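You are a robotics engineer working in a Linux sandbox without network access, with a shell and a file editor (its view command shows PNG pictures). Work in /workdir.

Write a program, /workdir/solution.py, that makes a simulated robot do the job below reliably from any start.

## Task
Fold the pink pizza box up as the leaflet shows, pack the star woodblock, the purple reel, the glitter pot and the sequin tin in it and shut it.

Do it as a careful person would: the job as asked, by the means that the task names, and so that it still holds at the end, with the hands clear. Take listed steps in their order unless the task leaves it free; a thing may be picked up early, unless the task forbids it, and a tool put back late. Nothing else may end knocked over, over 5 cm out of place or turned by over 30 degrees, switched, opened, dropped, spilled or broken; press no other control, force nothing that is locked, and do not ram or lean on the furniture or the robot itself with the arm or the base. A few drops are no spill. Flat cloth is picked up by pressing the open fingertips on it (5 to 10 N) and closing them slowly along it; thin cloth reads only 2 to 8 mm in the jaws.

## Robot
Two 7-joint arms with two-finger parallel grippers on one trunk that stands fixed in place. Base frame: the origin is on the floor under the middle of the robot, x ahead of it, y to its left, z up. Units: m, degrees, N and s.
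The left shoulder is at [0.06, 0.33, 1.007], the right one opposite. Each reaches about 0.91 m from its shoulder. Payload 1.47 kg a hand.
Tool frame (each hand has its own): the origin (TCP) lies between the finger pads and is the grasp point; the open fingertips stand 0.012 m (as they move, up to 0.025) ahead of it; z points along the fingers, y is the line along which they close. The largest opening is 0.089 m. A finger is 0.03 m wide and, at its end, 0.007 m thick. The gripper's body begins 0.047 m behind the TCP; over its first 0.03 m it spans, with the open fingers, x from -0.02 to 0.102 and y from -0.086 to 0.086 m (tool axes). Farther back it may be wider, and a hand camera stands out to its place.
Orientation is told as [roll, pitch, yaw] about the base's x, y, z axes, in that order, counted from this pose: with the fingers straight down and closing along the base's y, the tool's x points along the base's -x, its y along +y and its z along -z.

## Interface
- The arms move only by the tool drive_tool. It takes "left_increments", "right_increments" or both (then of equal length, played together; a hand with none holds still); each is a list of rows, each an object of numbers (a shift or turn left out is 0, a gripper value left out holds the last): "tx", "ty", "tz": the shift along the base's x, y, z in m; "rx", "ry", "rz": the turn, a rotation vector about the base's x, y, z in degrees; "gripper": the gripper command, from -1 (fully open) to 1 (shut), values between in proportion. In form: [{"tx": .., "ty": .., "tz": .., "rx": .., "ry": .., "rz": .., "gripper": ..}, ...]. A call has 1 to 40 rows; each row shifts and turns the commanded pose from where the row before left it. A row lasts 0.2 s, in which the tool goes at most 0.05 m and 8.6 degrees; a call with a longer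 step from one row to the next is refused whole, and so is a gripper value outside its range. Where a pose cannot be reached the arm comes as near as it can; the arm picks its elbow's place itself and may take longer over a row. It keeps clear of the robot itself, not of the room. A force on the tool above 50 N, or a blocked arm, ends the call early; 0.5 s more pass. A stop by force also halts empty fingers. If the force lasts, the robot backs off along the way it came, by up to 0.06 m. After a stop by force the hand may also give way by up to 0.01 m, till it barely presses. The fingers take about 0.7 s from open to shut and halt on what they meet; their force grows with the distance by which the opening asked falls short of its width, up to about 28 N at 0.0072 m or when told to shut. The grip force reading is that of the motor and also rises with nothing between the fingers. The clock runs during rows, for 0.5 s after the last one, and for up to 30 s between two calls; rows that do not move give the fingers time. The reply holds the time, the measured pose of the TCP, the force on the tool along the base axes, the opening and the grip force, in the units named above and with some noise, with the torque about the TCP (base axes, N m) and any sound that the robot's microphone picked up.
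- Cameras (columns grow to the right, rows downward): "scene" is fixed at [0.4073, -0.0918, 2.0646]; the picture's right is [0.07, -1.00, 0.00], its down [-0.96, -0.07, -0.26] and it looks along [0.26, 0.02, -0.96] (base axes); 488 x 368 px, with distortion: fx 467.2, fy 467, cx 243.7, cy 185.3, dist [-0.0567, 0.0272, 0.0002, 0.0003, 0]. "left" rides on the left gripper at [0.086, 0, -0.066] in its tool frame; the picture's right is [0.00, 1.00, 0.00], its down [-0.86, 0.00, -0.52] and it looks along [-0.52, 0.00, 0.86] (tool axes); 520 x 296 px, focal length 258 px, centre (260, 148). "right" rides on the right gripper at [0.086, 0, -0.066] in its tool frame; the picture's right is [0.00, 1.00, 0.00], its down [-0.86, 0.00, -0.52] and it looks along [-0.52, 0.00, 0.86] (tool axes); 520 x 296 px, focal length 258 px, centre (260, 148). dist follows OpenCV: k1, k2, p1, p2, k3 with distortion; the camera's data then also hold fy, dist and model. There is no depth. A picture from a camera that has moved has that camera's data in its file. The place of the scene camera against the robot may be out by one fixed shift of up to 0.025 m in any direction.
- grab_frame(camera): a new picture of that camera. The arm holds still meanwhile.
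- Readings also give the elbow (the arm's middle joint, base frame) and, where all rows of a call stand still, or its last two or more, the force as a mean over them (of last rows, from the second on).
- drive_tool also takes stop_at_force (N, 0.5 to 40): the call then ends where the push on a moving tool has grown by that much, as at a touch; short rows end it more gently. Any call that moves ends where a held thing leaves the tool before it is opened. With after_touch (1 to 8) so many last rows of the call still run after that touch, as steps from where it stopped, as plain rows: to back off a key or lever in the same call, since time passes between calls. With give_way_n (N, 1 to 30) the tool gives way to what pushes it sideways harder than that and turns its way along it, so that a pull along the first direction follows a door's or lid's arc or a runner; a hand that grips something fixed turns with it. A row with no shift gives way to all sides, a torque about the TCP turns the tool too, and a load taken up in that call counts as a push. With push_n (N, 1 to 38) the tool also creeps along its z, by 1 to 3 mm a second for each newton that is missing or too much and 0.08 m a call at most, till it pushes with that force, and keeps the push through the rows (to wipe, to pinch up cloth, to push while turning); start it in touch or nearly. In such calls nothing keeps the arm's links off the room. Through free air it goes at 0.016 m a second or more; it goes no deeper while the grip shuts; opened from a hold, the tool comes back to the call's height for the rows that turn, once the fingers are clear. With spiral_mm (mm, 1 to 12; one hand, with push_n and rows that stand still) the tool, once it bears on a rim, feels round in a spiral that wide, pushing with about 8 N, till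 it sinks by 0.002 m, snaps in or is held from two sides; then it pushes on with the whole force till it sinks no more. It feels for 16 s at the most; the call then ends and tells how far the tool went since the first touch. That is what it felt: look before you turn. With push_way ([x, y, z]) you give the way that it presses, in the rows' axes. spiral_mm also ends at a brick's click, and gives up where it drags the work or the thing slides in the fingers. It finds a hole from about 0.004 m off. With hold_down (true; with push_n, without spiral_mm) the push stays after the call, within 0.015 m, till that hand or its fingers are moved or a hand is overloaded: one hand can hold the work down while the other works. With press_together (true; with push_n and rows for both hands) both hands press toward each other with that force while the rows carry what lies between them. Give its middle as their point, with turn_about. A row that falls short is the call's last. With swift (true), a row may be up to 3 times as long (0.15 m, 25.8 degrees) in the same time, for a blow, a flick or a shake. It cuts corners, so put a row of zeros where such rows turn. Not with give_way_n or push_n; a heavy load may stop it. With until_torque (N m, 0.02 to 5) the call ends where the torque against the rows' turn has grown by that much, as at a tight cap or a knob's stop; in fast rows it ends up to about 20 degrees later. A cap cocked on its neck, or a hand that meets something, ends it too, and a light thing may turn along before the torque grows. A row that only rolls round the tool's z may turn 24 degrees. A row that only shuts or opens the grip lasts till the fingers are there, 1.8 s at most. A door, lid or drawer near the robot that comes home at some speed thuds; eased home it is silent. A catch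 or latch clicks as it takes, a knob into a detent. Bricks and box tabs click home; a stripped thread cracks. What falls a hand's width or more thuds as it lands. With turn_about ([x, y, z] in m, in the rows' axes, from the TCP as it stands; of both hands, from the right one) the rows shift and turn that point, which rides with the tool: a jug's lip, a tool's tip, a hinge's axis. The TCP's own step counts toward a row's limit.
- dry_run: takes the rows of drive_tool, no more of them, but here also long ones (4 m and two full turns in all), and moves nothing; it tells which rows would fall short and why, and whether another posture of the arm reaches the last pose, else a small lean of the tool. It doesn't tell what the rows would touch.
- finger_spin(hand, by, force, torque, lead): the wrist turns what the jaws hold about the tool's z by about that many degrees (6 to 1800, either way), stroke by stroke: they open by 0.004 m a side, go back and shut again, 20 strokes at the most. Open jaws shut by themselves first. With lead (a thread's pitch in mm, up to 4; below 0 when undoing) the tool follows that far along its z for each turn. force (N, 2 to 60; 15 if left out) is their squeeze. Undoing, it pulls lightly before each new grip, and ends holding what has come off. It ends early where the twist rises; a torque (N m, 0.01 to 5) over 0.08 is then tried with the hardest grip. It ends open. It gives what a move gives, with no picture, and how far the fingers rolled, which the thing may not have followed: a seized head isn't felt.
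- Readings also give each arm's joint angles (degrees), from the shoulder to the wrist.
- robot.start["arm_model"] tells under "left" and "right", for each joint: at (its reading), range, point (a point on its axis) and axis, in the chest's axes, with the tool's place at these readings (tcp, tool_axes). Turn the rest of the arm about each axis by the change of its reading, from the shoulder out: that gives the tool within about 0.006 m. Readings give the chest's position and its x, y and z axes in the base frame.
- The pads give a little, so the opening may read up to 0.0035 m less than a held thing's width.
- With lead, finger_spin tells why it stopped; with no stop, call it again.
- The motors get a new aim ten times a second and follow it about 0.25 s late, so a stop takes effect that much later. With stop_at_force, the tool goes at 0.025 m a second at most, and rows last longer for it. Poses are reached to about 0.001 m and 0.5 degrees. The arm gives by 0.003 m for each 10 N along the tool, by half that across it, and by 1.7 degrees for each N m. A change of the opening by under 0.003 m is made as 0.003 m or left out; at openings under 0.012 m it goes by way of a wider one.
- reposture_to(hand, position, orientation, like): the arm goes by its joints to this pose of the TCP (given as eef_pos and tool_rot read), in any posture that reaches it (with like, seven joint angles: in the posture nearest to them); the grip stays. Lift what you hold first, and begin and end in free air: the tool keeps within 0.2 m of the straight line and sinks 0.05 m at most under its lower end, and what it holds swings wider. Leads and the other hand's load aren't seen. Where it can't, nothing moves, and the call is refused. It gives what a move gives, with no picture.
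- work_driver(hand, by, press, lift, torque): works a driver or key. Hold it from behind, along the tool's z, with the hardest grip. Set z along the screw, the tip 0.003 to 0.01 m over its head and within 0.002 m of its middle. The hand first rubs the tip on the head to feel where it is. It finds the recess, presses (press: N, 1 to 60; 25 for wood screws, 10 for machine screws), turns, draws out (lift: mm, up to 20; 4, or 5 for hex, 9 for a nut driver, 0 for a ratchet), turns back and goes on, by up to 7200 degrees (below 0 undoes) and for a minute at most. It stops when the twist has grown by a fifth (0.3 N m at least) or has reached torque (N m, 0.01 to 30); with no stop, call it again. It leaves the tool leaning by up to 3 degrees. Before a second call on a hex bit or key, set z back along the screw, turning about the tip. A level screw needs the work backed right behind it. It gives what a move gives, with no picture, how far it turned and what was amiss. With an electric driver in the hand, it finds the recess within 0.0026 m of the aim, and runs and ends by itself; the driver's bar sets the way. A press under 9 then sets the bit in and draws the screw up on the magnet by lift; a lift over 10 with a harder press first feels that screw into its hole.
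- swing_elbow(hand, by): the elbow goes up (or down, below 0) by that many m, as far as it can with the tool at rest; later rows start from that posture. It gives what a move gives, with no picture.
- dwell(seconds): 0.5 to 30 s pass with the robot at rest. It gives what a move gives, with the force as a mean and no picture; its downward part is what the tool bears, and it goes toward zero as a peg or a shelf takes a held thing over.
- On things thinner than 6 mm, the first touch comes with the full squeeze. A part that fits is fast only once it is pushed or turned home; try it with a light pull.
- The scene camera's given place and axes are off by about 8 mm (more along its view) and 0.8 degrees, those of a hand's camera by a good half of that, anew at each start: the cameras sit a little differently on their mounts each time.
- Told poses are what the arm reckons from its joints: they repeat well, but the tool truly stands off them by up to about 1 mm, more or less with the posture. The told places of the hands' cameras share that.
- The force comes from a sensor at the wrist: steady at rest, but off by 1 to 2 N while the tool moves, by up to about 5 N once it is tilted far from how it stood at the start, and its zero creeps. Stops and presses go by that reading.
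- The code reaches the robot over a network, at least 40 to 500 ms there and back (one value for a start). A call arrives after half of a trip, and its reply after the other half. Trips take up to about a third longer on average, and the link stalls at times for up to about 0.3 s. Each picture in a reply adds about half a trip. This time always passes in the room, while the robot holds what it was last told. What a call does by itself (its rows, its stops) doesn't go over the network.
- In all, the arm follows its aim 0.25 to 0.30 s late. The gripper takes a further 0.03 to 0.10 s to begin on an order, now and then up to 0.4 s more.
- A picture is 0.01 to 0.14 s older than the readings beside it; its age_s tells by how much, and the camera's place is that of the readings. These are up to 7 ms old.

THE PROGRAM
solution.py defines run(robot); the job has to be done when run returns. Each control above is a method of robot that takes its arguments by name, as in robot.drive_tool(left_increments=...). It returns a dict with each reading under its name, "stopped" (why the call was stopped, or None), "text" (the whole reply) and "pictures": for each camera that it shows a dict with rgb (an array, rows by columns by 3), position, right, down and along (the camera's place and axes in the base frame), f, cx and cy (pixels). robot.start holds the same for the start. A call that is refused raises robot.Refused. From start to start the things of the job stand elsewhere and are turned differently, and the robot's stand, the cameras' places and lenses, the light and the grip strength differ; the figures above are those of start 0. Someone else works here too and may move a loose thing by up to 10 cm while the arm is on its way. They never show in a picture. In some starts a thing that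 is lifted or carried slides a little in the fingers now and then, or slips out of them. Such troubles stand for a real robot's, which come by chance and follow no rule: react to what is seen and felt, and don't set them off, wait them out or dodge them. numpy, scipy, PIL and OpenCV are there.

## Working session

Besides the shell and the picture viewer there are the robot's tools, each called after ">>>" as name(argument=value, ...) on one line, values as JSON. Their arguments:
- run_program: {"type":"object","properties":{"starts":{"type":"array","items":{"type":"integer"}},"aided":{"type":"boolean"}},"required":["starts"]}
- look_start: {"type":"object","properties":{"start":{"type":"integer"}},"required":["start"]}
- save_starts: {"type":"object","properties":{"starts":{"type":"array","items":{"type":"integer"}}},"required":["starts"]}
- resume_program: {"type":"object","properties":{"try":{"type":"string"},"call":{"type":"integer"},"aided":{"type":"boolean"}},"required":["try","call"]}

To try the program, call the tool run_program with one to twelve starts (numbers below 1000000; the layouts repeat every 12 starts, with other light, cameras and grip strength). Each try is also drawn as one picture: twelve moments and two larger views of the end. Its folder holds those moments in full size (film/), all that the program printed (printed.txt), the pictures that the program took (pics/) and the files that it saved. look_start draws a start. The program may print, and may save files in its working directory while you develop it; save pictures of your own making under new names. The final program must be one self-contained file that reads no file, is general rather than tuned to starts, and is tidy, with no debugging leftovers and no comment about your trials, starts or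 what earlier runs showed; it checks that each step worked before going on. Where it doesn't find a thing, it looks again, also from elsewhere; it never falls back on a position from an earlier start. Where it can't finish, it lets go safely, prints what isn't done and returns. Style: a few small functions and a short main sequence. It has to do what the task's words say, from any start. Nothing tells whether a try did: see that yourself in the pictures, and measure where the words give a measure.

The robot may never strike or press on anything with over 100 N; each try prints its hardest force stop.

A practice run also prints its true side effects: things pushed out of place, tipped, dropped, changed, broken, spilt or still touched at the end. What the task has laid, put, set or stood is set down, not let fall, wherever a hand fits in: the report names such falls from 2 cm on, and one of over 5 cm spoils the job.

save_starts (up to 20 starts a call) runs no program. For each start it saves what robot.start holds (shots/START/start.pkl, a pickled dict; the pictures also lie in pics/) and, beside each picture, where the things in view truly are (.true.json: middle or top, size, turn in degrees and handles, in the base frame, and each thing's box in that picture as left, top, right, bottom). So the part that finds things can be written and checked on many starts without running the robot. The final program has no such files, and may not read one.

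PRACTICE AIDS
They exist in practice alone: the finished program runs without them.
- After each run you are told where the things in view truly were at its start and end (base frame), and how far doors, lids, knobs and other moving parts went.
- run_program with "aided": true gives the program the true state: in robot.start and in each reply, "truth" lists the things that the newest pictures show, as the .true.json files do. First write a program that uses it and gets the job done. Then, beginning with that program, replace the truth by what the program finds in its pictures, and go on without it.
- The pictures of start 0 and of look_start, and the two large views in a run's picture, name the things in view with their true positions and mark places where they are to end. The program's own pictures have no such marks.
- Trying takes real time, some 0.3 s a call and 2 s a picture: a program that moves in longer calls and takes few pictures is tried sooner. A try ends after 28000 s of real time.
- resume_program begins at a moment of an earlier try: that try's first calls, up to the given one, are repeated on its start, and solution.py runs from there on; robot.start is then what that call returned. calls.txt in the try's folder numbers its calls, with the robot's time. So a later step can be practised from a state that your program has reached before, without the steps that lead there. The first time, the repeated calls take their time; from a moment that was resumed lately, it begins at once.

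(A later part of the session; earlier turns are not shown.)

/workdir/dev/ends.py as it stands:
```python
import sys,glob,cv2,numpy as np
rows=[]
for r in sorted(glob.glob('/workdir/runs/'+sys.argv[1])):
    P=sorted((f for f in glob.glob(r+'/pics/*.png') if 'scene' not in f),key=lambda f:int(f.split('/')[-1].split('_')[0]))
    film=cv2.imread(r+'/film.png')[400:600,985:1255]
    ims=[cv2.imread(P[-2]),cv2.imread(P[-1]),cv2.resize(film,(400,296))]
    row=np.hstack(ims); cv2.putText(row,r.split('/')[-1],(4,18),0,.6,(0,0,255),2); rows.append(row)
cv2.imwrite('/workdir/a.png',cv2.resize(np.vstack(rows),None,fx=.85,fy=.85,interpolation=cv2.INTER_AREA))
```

View /workdir/a.png

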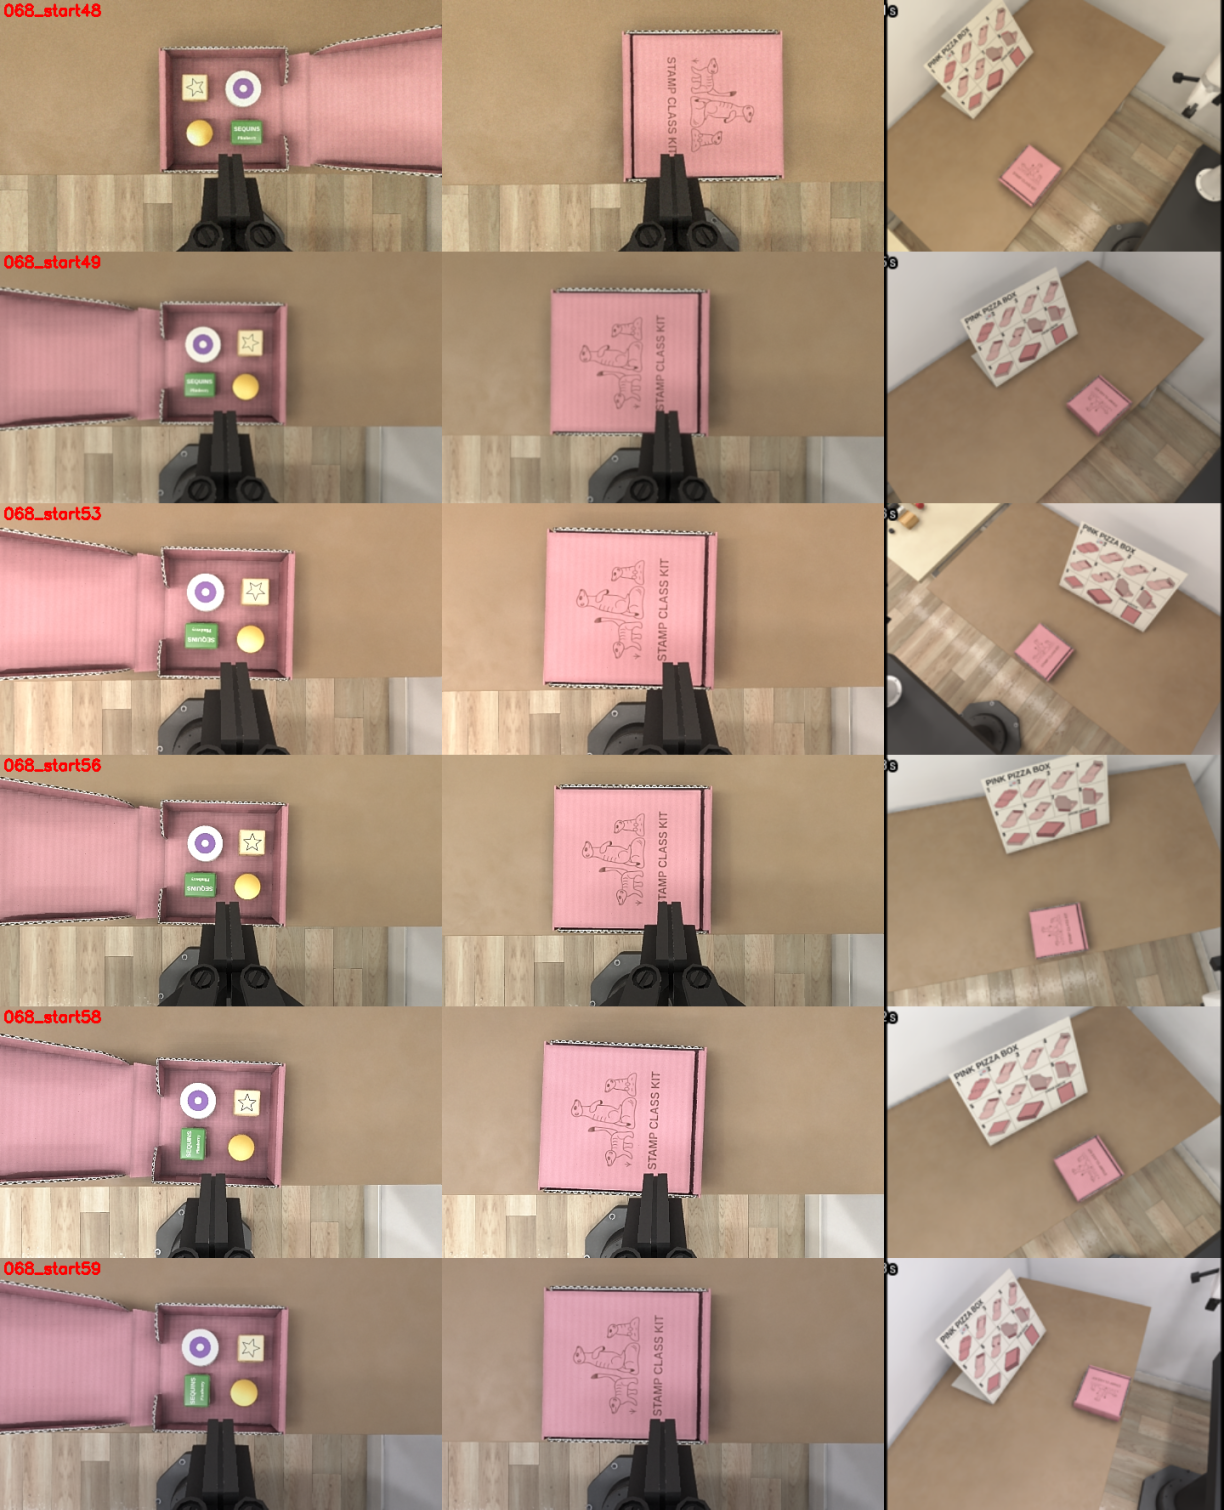

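>>> run_program(starts=[62,63,64,66,67,69])

```text
start 62: the program ran to its end; ended at 1321 s after 561 calls; force stops 0; side effects: none; picture: runs/069_start62/film.png
truly, at the start (base frame, m): pink pizza box middle [0.643, -0.013, 0.741], turned 165.0 degrees; star woodblock middle [0.639, 0.229, 0.752], turned 118.0 degrees; pink pizza box inside top [0.643, -0.014, 0.743], turned 165.0 degrees; purple reel middle [0.882, 0.126, 0.75], turned 174.0 degrees; glitter pot middle [0.77, -0.177, 0.752], turned 107.0 degrees; sequin tin middle [0.763, -0.376, 0.75], turned -67.0 degrees; pink pizza box right lid wing middle [0.5, -0.19, 0.741], turned to 0.0 degrees (shut 90.0, open 0.0); pink pizza box right back ear middle [0.519, -0.088, 0.741], turned to 0.0 degrees (shut 90.0, open 0.0); pink pizza box lid middle [0.589, -0.212, 0.741], turned to 0.0 degrees (shut 90.0, open 0.0); pink pizza box lid flap middle [0.564, -0.304, 0.741], turned to 0.0 degrees (shut 90.0, open 0.0); pink pizza box right front ear middle [0.575, 0.117, 0.741], turned to 0.0 degrees (shut 90.0, open 0.0); pink pizza box back wall middle [0.616, -0.115, 0.741], turned to -0.0 degrees (shut 90.0, open 0.0); pink pizza box right side middle [0.546, 0.014, 0.741], turned to 0.0 degrees (shut 90.0, open 0.0); pink pizza box left lid wing middle [0.677, -0.238, 0.741], turned to 0.0 degrees (shut 90.0, open 0.0); pink pizza box inner wall middle [0.683, 0.132, 0.741], turned to 0.0 degrees (shut 90.0, open 0.0); pink pizza box wall top middle [0.677, 0.111, 0.741], turned to 0.0 degrees (shut 90.0, open 0.0)
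truly, at the end (base frame, m): pink pizza box middle [0.576, -0.074, 0.741], turned -1.0 degrees; pink pizza box inside top [0.576, -0.072, 0.743], turned -1.0 degrees; purple reel middle [0.605, -0.046, 0.753], turned -172.0 degrees; pink pizza box wall top middle [0.574, -0.158, 0.78], turned to 81.2 degrees (shut 90.0, open 0.0); pink pizza box front wall middle [0.574, -0.161, 0.761], turned to 89.3 degrees (shut 90.0, open 0.0); pink pizza box inner wall middle [0.574, -0.154, 0.762], turned to 97.6 degrees (shut 90.0, open 0.0)
truly, parts that move: pink pizza box right lid wing turns from 90 (shut) to 0 (open) degrees: 0 at the start, 0 to 156.3 on the way, 87.8 at the end; pink pizza box right back ear turns from 90 (shut) to 0 (open) degrees: 0 at the start, -50.5 to 172 on the way, 89.3 at the end; pink pizza box lid turns from 90 (shut) to 0 (open) degrees: 0 at the start, -1.1 to 93.1 on the way, 93.1 at the end; pink pizza box lid flap turns from 90 (shut) to 0 (open) degrees: 0 at the start, -0.1 to 111.8 on the way, 86 at the end; pink pizza box right front ear turns from 90 (shut) to 0 (open) degrees: 0 at the start, -50.5 to 165.6 on the way, 89.5 at the end; pink pizza box back wall turns from 90 (shut) to 0 (open) degrees: -0 at the start, -0.1 to 90.8 on the way, 86.6 at the end; pink pizza box right side turns from 90 (shut) to 0 (open) degrees: 0 at the start, 0 to 151.7 on the way, 90.4 at the end; pink pizza box left lid wing turns from 90 (shut) to 0 (open) degrees: 0 at the start, 0 to 163.2 on the way, 90.5 at the end
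The box is folded, packed and shut.

start 63: the program ran to its end; ended at 1151 s after 570 calls; force stops 0; side effects: none; picture: runs/069_start63/film.png
truly, at the start (base frame, m): pink pizza box middle [0.607, -0.03, 0.741], turned -172.0 degrees; star woodblock middle [0.625, 0.287, 0.752], turned 32.0 degrees; pink pizza box inside top [0.607, -0.032, 0.743], turned -172.0 degrees; purple reel middle [0.716, 0.243, 0.75], turned -120.0 degrees; glitter pot middle [0.527, 0.218, 0.752], turned -147.0 degrees; sequin tin middle [0.8, -0.225, 0.75], turned -98.0 degrees; pink pizza box inner wall middle [0.587, 0.119, 0.741], turned to 0.0 degrees (shut 90.0, open 0.0); pink pizza box right front ear middle [0.493, 0.062, 0.741], turned to 0.0 degrees (shut 90.0, open 0.0); pink pizza box wall top middle [0.59, 0.097, 0.741], turned to 0.0 degrees (shut 90.0, open 0.0); pink pizza box front wall middle [0.593, 0.075, 0.741], turned to -0.0 degrees (shut 90.0, open 0.0); pink pizza box right back ear middle [0.521, -0.147, 0.741], turned to 0.0 degrees (shut 90.0, open 0.0); pink pizza box right side middle [0.507, -0.043, 0.741], turned to 0.0 degrees (shut 90.0, open 0.0); pink pizza box right lid wing middle [0.544, -0.249, 0.741], turned to 0.0 degrees (shut 90.0, open 0.0); pink pizza box left front ear middle [0.692, 0.089, 0.741], turned to 0.0 degrees (shut 90.0, open 0.0); pink pizza box back wall middle [0.621, -0.135, 0.741], turned to -0.0 degrees (shut 90.0, open 0.0); pink pizza box lid middle [0.634, -0.234, 0.741], turned to 0.0 degrees (shut 90.0, open 0.0)
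truly, at the end (base frame, m): pink pizza box inside top [0.574, -0.071, 0.743], turned -2.0 degrees; glitter pot middle [0.54, -0.106, 0.755], turned -135.0 degrees; pink pizza box wall top middle [0.571, -0.156, 0.78], turned to 84.7 degrees (shut 90.0, open 0.0); pink pizza box inner wall middle [0.572, -0.153, 0.761], turned to 95.5 degrees (shut 90.0, open 0.0)
truly, parts that move: pink pizza box inner wall turns from 90 (shut) to 0 (open) degrees: 0 at the start, 0 to 109.6 on the way, 95.5 at the end; pink pizza box right front ear turns from 90 (shut) to 0 (open) degrees: 0 at the start, -30.6 to 166.9 on the way, 89.5 at the end; pink pizza box wall top turns from 90 (shut) to 0 (open) degrees: 0 at the start, 0 to 97.4 on the way, 84.7 at the end; pink pizza box front wall turns from 90 (shut) to 0 (open) degrees: -0 at the start, -0 to 90.9 on the way, 89.3 at the end; pink pizza box right back ear turns from 90 (shut) to 0 (open) degrees: 0 at the start, -30.5 to 172 on the way, 90.2 at the end; pink pizza box right side turns from 90 (shut) to 0 (open) degrees: 0 at the start, 0 to 146.8 on the way, 88.8 at the end; pink pizza box right lid wing turns from 90 (shut) to 0 (open) degrees: 0 at the start, 0 to 145.2 on the way, 86.7 at the end; pink pizza box left front ear turns from 90 (shut) to 0 (open) degrees: 0 at the start, -27.8 to 160.9 on the way, 89.5 at the end
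packing the purple reel: the purple reel had to be set aside first
The box is folded, packed and shut.

start 64: the program ran to its end; ended at 1331 s after 579 calls; force stops 0; side effects: none; picture: runs/069_start64/film.png
truly, at the start (base frame, m): pink pizza box middle [0.642, -0.334, 0.741], turned 6.0 degrees; star woodblock middle [0.638, 0.179, 0.752], turned 124.0 degrees; pink pizza box inside top [0.642, -0.332, 0.743], turned 6.0 degrees; purple reel middle [0.868, 0.13, 0.75], turned -111.0 degrees; glitter pot middle [0.821, -0.206, 0.752], turned 76.0 degrees; sequin tin middle [0.718, -0.56, 0.75], turned -7.0 degrees; pink pizza box left side middle [0.542, -0.344, 0.741], turned to 0.0 degrees (shut 90.0, open 0.0); pink pizza box left front ear middle [0.553, -0.45, 0.741], turned to 0.0 degrees (shut 90.0, open 0.0); pink pizza box lid flap middle [0.611, -0.033, 0.741], turned to 0.0 degrees (shut 90.0, open 0.0); pink pizza box left back ear middle [0.532, -0.239, 0.741], turned to 0.0 degrees (shut 90.0, open 0.0); pink pizza box front wall middle [0.653, -0.439, 0.741], turned to -0.0 degrees (shut 90.0, open 0.0); pink pizza box wall top middle [0.655, -0.461, 0.741], turned to 0.0 degrees (shut 90.0, open 0.0); pink pizza box left lid wing middle [0.53, -0.135, 0.741], turned to 0.0 degrees (shut 90.0, open 0.0); pink pizza box inner wall middle [0.658, -0.483, 0.741], turned to 0.0 degrees (shut 90.0, open 0.0); pink pizza box back wall middle [0.631, -0.228, 0.741], turned to -0.0 degrees (shut 90.0, open 0.0); pink pizza box lid middle [0.621, -0.128, 0.741], turned to 0.0 degrees (shut 90.0, open 0.0)
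truly, at the end (base frame, m): pink pizza box middle [0.574, 0.074, 0.741], turned -179.0 degrees; pink pizza box inside top [0.574, 0.072, 0.743], turned -179.0 degrees; pink pizza box wall top middle [0.572, 0.157, 0.78], turned to 82.3 degrees (shut 90.0, open 0.0); pink pizza box front wall middle [0.572, 0.161, 0.761], turned to 89.2 degrees (shut 90.0, open 0.0); pink pizza box inner wall middle [0.572, 0.154, 0.762], turned to 96.6 degrees (shut 90.0, open 0.0); pink pizza box lid flap middle [0.572, 0.149, 0.765], turned to 86.0 degrees (shut 90.0, open 0.0)
truly, parts that move: pink pizza box left side turns from 90 (shut) to 0 (open) degrees: 0 at the start, 0 to 144.9 on the way, 88.9 at the end; pink pizza box left front ear turns from 90 (shut) to 0 (open) degrees: 0 at the start, -25.4 to 162.7 on the way, 89.5 at the end; pink pizza box lid flap turns from 90 (shut) to 0 (open) degrees: 0 at the start, 0 to 111.8 on the way, 86 at the end; pink pizza box left back ear turns from 90 (shut) to 0 (open) degrees: 0 at the start, -25.4 to 172 on the way, 89.2 at the end; pink pizza box front wall turns from 90 (shut) to 0 (open) degrees: -0 at the start, -0 to 90.9 on the way, 89.2 at the end; pink pizza box wall top turns from 90 (shut) to 0 (open) degrees: 0 at the start, 0 to 96.7 on the way, 82.3 at the end; pink pizza box left lid wing turns from 90 (shut) to 0 (open) degrees: 0 at the start, 0 to 150.8 on the way, 86.8 at the end; pink pizza box inner wall turns from 90 (shut) to 0 (open) degrees: 0 at the start, 0 to 109.5 on the way, 96.6 at the end
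The box is folded, packed and shut.

start 66: the program ran to its end; ended at 1241 s after 569 calls; force stops 0; side effects: none; picture: runs/069_start66/film.png
truly, at the start (base frame, m): pink pizza box middle [0.62, -0.09, 0.741], turned 175.0 degrees; star woodblock middle [0.877, 0.156, 0.752], turned 82.0 degrees; pink pizza box inside top [0.62, -0.092, 0.743], turned 175.0 degrees; purple reel middle [0.771, 0.192, 0.75], turned -97.0 degrees; glitter pot middle [0.777, 0.093, 0.752], turned -122.0 degrees; sequin tin middle [0.813, -0.281, 0.75], turned -20.0 degrees; pink pizza box right back ear middle [0.512, -0.187, 0.741], turned to 0.0 degrees (shut 90.0, open 0.0); pink pizza box right lid wing middle [0.513, -0.291, 0.741], turned to 0.0 degrees (shut 90.0, open 0.0); pink pizza box right front ear middle [0.529, 0.024, 0.741], turned to 0.0 degrees (shut 90.0, open 0.0); pink pizza box right side middle [0.52, -0.082, 0.741], turned to 0.0 degrees (shut 90.0, open 0.0); pink pizza box back wall middle [0.612, -0.195, 0.741], turned to -0.0 degrees (shut 90.0, open 0.0); pink pizza box inner wall middle [0.632, 0.06, 0.741], turned to 0.0 degrees (shut 90.0, open 0.0); pink pizza box lid middle [0.604, -0.296, 0.741], turned to 0.0 degrees (shut 90.0, open 0.0); pink pizza box wall top middle [0.631, 0.038, 0.741], turned to 0.0 degrees (shut 90.0, open 0.0); pink pizza box front wall middle [0.629, 0.015, 0.741], turned to -0.0 degrees (shut 90.0, open 0.0); pink pizza box lid flap middle [0.596, -0.391, 0.741], turned to 0.0 degrees (shut 90.0, open 0.0)
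truly, at the end (base frame, m): pink pizza box middle [0.576, -0.071, 0.741], turned -2.0 degrees; pink pizza box inside top [0.576, -0.07, 0.743], turned -2.0 degrees; glitter pot middle [0.544, -0.105, 0.755], turned -130.0 degrees; pink pizza box wall top middle [0.573, -0.155, 0.78], turned to 82.6 degrees (shut 90.0, open 0.0); pink pizza box inner wall middle [0.573, -0.151, 0.762], turned to 96.7 degrees (shut 90.0, open 0.0)
truly, parts that move: pink pizza box right back ear turns from 90 (shut) to 0 (open) degrees: 0 at the start, -30.6 to 172 on the way, 89.4 at the end; pink pizza box right lid wing turns from 90 (shut) to 0 (open) degrees: 0 at the start, -0.1 to 148.1 on the way, 86.8 at the end; pink pizza box right front ear turns from 90 (shut) to 0 (open) degrees: 0 at the start, -30.7 to 163.4 on the way, 89.5 at the end; pink pizza box right side turns from 90 (shut) to 0 (open) degrees: 0 at the start, 0 to 146.8 on the way, 88.9 at the end; pink pizza box back wall turns from 90 (shut) to 0 (open) degrees: -0 at the start, -0 to 90.7 on the way, 86.6 at the end; pink pizza box inner wall turns from 90 (shut) to 0 (open) degrees: 0 at the start, 0 to 101.3 on the way, 96.7 at the end; pink pizza box lid turns from 90 (shut) to 0 (open) degrees: 0 at the start, -0.8 to 93.1 on the way, 93.1 at the end; pink pizza box wall top turns from 90 (shut) to 0 (open) degrees: 0 at the start, 0 to 97.5 on the way, 82.6 at the end
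making room: the glitter pot has been moved
The box is folded, packed and shut.

start 67: the program ran to its end; ended at 1458 s after 749 calls; force stops 0; side effects: none; picture: runs/069_start67/film.png
truly, at the start (base frame, m): pink pizza box middle [0.596, -0.262, 0.741], turned 173.0 degrees; star woodblock middle [0.82, -0.131, 0.752], turned 144.0 degrees; pink pizza box inside top [0.596, -0.264, 0.743], turned 173.0 degrees; purple reel middle [0.911, -0.153, 0.75], turned -7.0 degrees; glitter pot middle [0.736, 0.069, 0.752], turned -3.0 degrees; sequin tin middle [0.778, -0.337, 0.75], turned 136.0 degrees; pink pizza box right side middle [0.496, -0.25, 0.741], turned to 0.0 degrees (shut 90.0, open 0.0); pink pizza box right back ear middle [0.484, -0.354, 0.741], turned to 0.0 degrees (shut 90.0, open 0.0); pink pizza box right front ear middle [0.509, -0.144, 0.741], turned to 0.0 degrees (shut 90.0, open 0.0); pink pizza box back wall middle [0.584, -0.367, 0.741], turned to -0.0 degrees (shut 90.0, open 0.0); pink pizza box right lid wing middle [0.481, -0.459, 0.741], turned to 0.0 degrees (shut 90.0, open 0.0); pink pizza box front wall middle [0.609, -0.157, 0.741], turned to -0.0 degrees (shut 90.0, open 0.0); pink pizza box wall top middle [0.612, -0.135, 0.741], turned to 0.0 degrees (shut 90.0, open 0.0); pink pizza box inner wall middle [0.614, -0.113, 0.741], turned to 0.0 degrees (shut 90.0, open 0.0); pink pizza box lid middle [0.572, -0.467, 0.741], turned to 0.0 degrees (shut 90.0, open 0.0); pink pizza box left side middle [0.696, -0.274, 0.741], turned to 0.0 degrees (shut 90.0, open 0.0)
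truly, at the end (base frame, m): glitter pot middle [0.543, -0.107, 0.755], turned 8.0 degrees; pink pizza box wall top middle [0.571, -0.156, 0.78], turned to 83.3 degrees (shut 90.0, open 0.0); pink pizza box front wall middle [0.571, -0.159, 0.761], turned to 89.3 degrees (shut 90.0, open 0.0); pink pizza box lid flap middle [0.572, -0.148, 0.765], turned to 85.8 degrees (shut 90.0, open 0.0)
truly, parts that move: pink pizza box right side turns from 90 (shut) to 0 (open) degrees: 0 at the start, 0 to 147.4 on the way, 88.9 at the end; pink pizza box right back ear turns from 90 (shut) to 0 (open) degrees: 0 at the start, -33 to 172 on the way, 90.9 at the end; pink pizza box right front ear turns from 90 (shut) to 0 (open) degrees: 0 at the start, -33.1 to 165 on the way, 89.5 at the end; pink pizza box back wall turns from 90 (shut) to 0 (open) degrees: -0 at the start, -0.3 to 90.7 on the way, 86.8 at the end; pink pizza box right lid wing turns from 90 (shut) to 0 (open) degrees: 0 at the start, 0 to 167.6 on the way, 93 at the end; pink pizza box front wall turns from 90 (shut) to 0 (open) degrees: -0 at the start, -0 to 91.2 on the way, 89.3 at the end; pink pizza box wall top turns from 90 (shut) to 0 (open) degrees: 0 at the start, 0 to 98.3 on the way, 83.3 at the end; pink pizza box inner wall turns from 90 (shut) to 0 (open) degrees: 0 at the start, 0 to 108.3 on the way, 95.9 at the end
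making room: it slipped out of the fingers
making room: the glitter pot has been moved
The box is folded, packed and shut.

start 69: the program ran to its end; ended at 1123 s after 565 calls; force stops 0; side effects: none; picture: runs/069_start69/film.png
truly, at the start (base frame, m): pink pizza box middle [0.639, 0.023, 0.741], turned -175.0 degrees; star woodblock middle [0.828, 0.152, 0.752], turned -121.0 degrees; pink pizza box inside top [0.639, 0.021, 0.743], turned -175.0 degrees; purple reel middle [0.74, 0.246, 0.75], turned 78.0 degrees; glitter pot middle [0.814, -0.155, 0.752], turned -76.0 degrees; sequin tin middle [0.799, -0.319, 0.75], turned -2.0 degrees; pink pizza box right front ear middle [0.53, 0.121, 0.741], turned to 0.0 degrees (shut 90.0, open 0.0); pink pizza box inner wall middle [0.626, 0.172, 0.741], turned to 0.0 degrees (shut 90.0, open 0.0); pink pizza box right side middle [0.538, 0.014, 0.741], turned to 0.0 degrees (shut 90.0, open 0.0); pink pizza box wall top middle [0.628, 0.15, 0.741], turned to 0.0 degrees (shut 90.0, open 0.0); pink pizza box front wall middle [0.63, 0.128, 0.741], turned to -0.0 degrees (shut 90.0, open 0.0); pink pizza box right back ear middle [0.547, -0.09, 0.741], turned to 0.0 degrees (shut 90.0, open 0.0); pink pizza box left front ear middle [0.73, 0.137, 0.741], turned to 0.0 degrees (shut 90.0, open 0.0)
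truly, at the end (base frame, m): pink pizza box inside top [0.574, -0.074, 0.743], turned -2.0 degrees; purple reel middle [0.606, -0.05, 0.753], turned 54.0 degrees; pink pizza box wall top middle [0.572, -0.159, 0.78], turned to 80.2 degrees (shut 90.0, open 0.0); pink pizza box front wall middle [0.572, -0.162, 0.761], turned to 89.3 degrees (shut 90.0, open 0.0); pink pizza box lid flap middle [0.572, -0.151, 0.766], turned to 86.2 degrees (shut 90.0, open 0.0)
truly, parts that move: pink pizza box right front ear turns from 90 (shut) to 0 (open) degrees: 0 at the start, -25.6 to 161.4 on the way, 89.5 at the end; pink pizza box inner wall turns from 90 (shut) to 0 (open) degrees: 0 at the start, 0 to 109.4 on the way, 98.6 at the end; pink pizza box right side turns from 90 (shut) to 0 (open) degrees: 0 at the start, 0 to 145 on the way, 88.8 at the end; pink pizza box wall top turns from 90 (shut) to 0 (open) degrees: 0 at the start, 0 to 93.6 on the way, 80.2 at the end; pink pizza box front wall turns from 90 (shut) to 0 (open) degrees: -0 at the start, -0 to 90.9 on the way, 89.3 at the end; pink pizza box right back ear turns from 90 (shut) to 0 (open) degrees: 0 at the start, -25.6 to 171.2 on the way, 90.2 at the end; pink pizza box left front ear turns from 90 (shut) to 0 (open) degrees: 0 at the start, -25.4 to 162.7 on the way, 89.5 at the end; pink pizza box right lid wing turns from 90 (shut) to 0 (open) degrees: 0 at the start, 0 to 159.4 on the way, 87.5 at the end
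packing the purple reel: it slipped out of the fingers
The box is folded, packed and shut.
```

```bash
cd /workdir; md5sum solution.py; python3 dev/ends.py '069*'
```

```text
2a92d300c171f7cf3c109bf37563b3d7  solution.py
```

View /workdir/a.png

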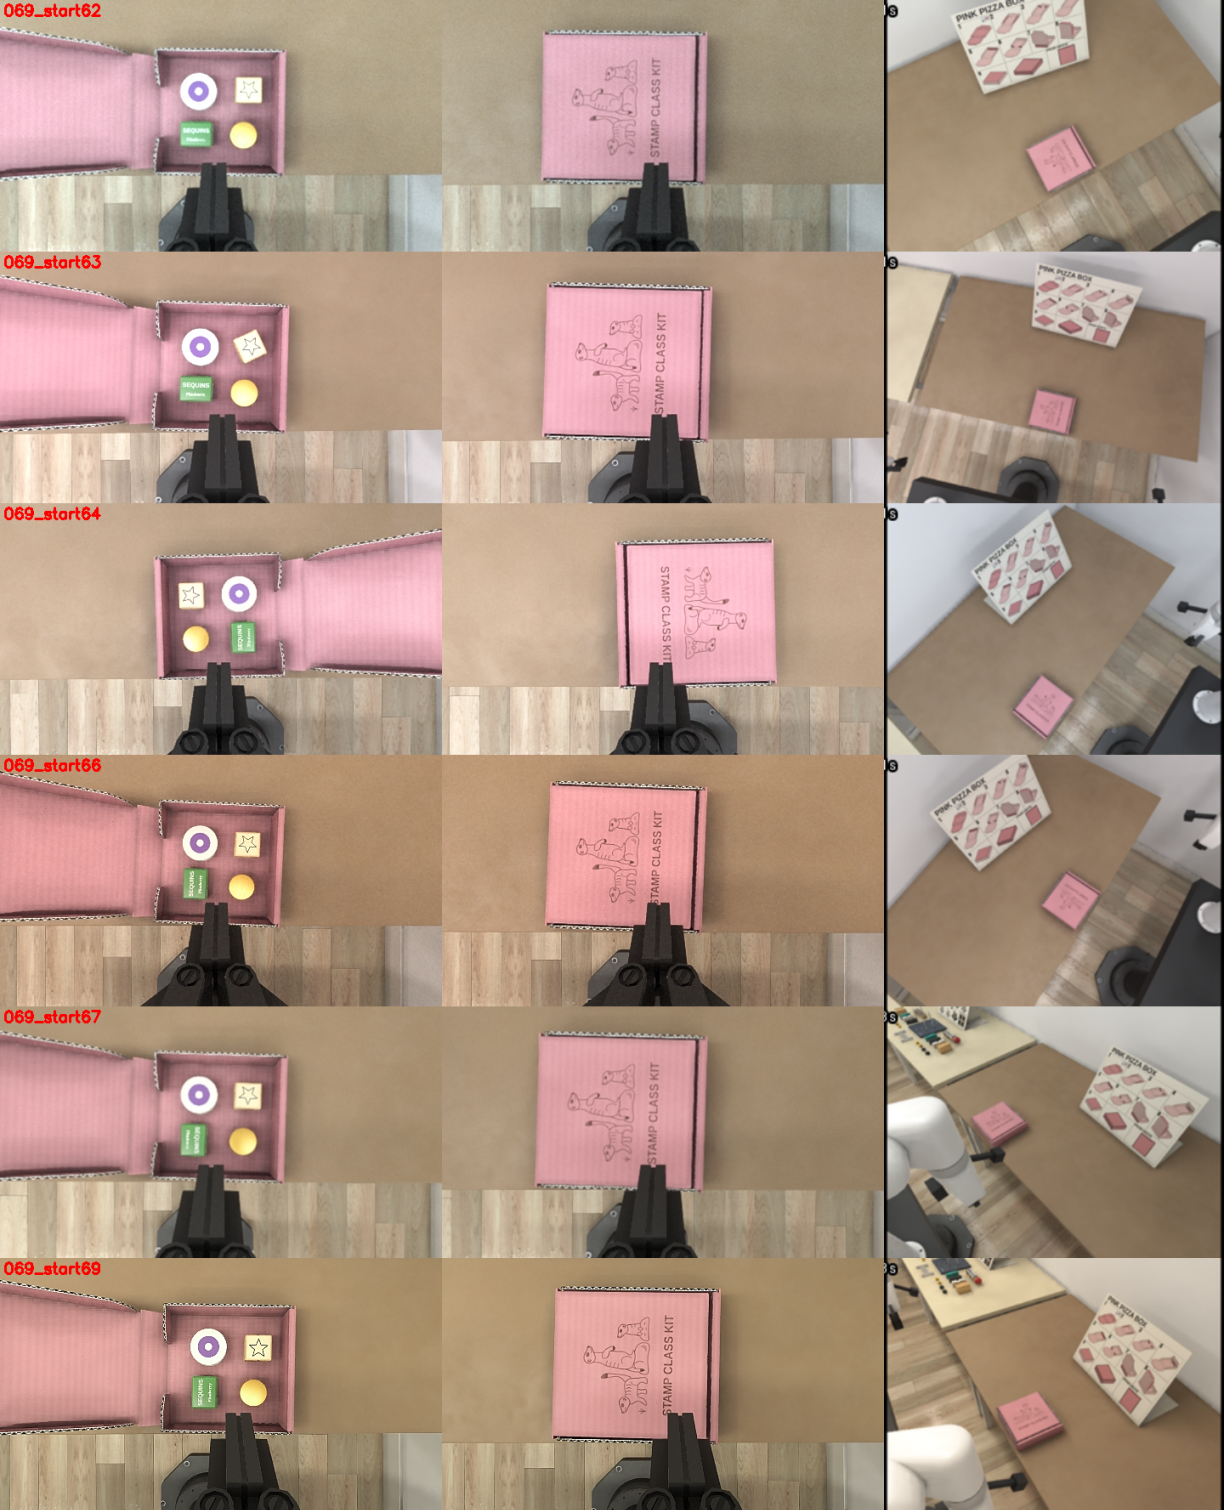

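```bash
cd /workdir; md5sum solution.py runs/069_start69/solution.py runs/068_start48/solution.py; grep -nE "\bopen\(|pickle|imwrite|imread|truth|probe|np\.load|TODO|debug" solution.py; grep -n "^import\|^from" solution.py; grep -n "print(" solution.py
```

```text
2a92d300c171f7cf3c109bf37563b3d7  solution.py
2a92d300c171f7cf3c109bf37563b3d7  runs/069_start69/solution.py
2a92d300c171f7cf3c109bf37563b3d7  runs/068_start48/solution.py
7:import re
8:from collections import namedtuple
10:import cv2
11:import numpy as np
12:from scipy.spatial.transform import Rotation
1513:            print(f'{what}: {trouble}')
1568:        print('The box is folded, packed and shut.')
1570:        print(f'Not done: {step}, and what comes after it.')
1574:        print(f'The hands are not clear: {trouble}')
```

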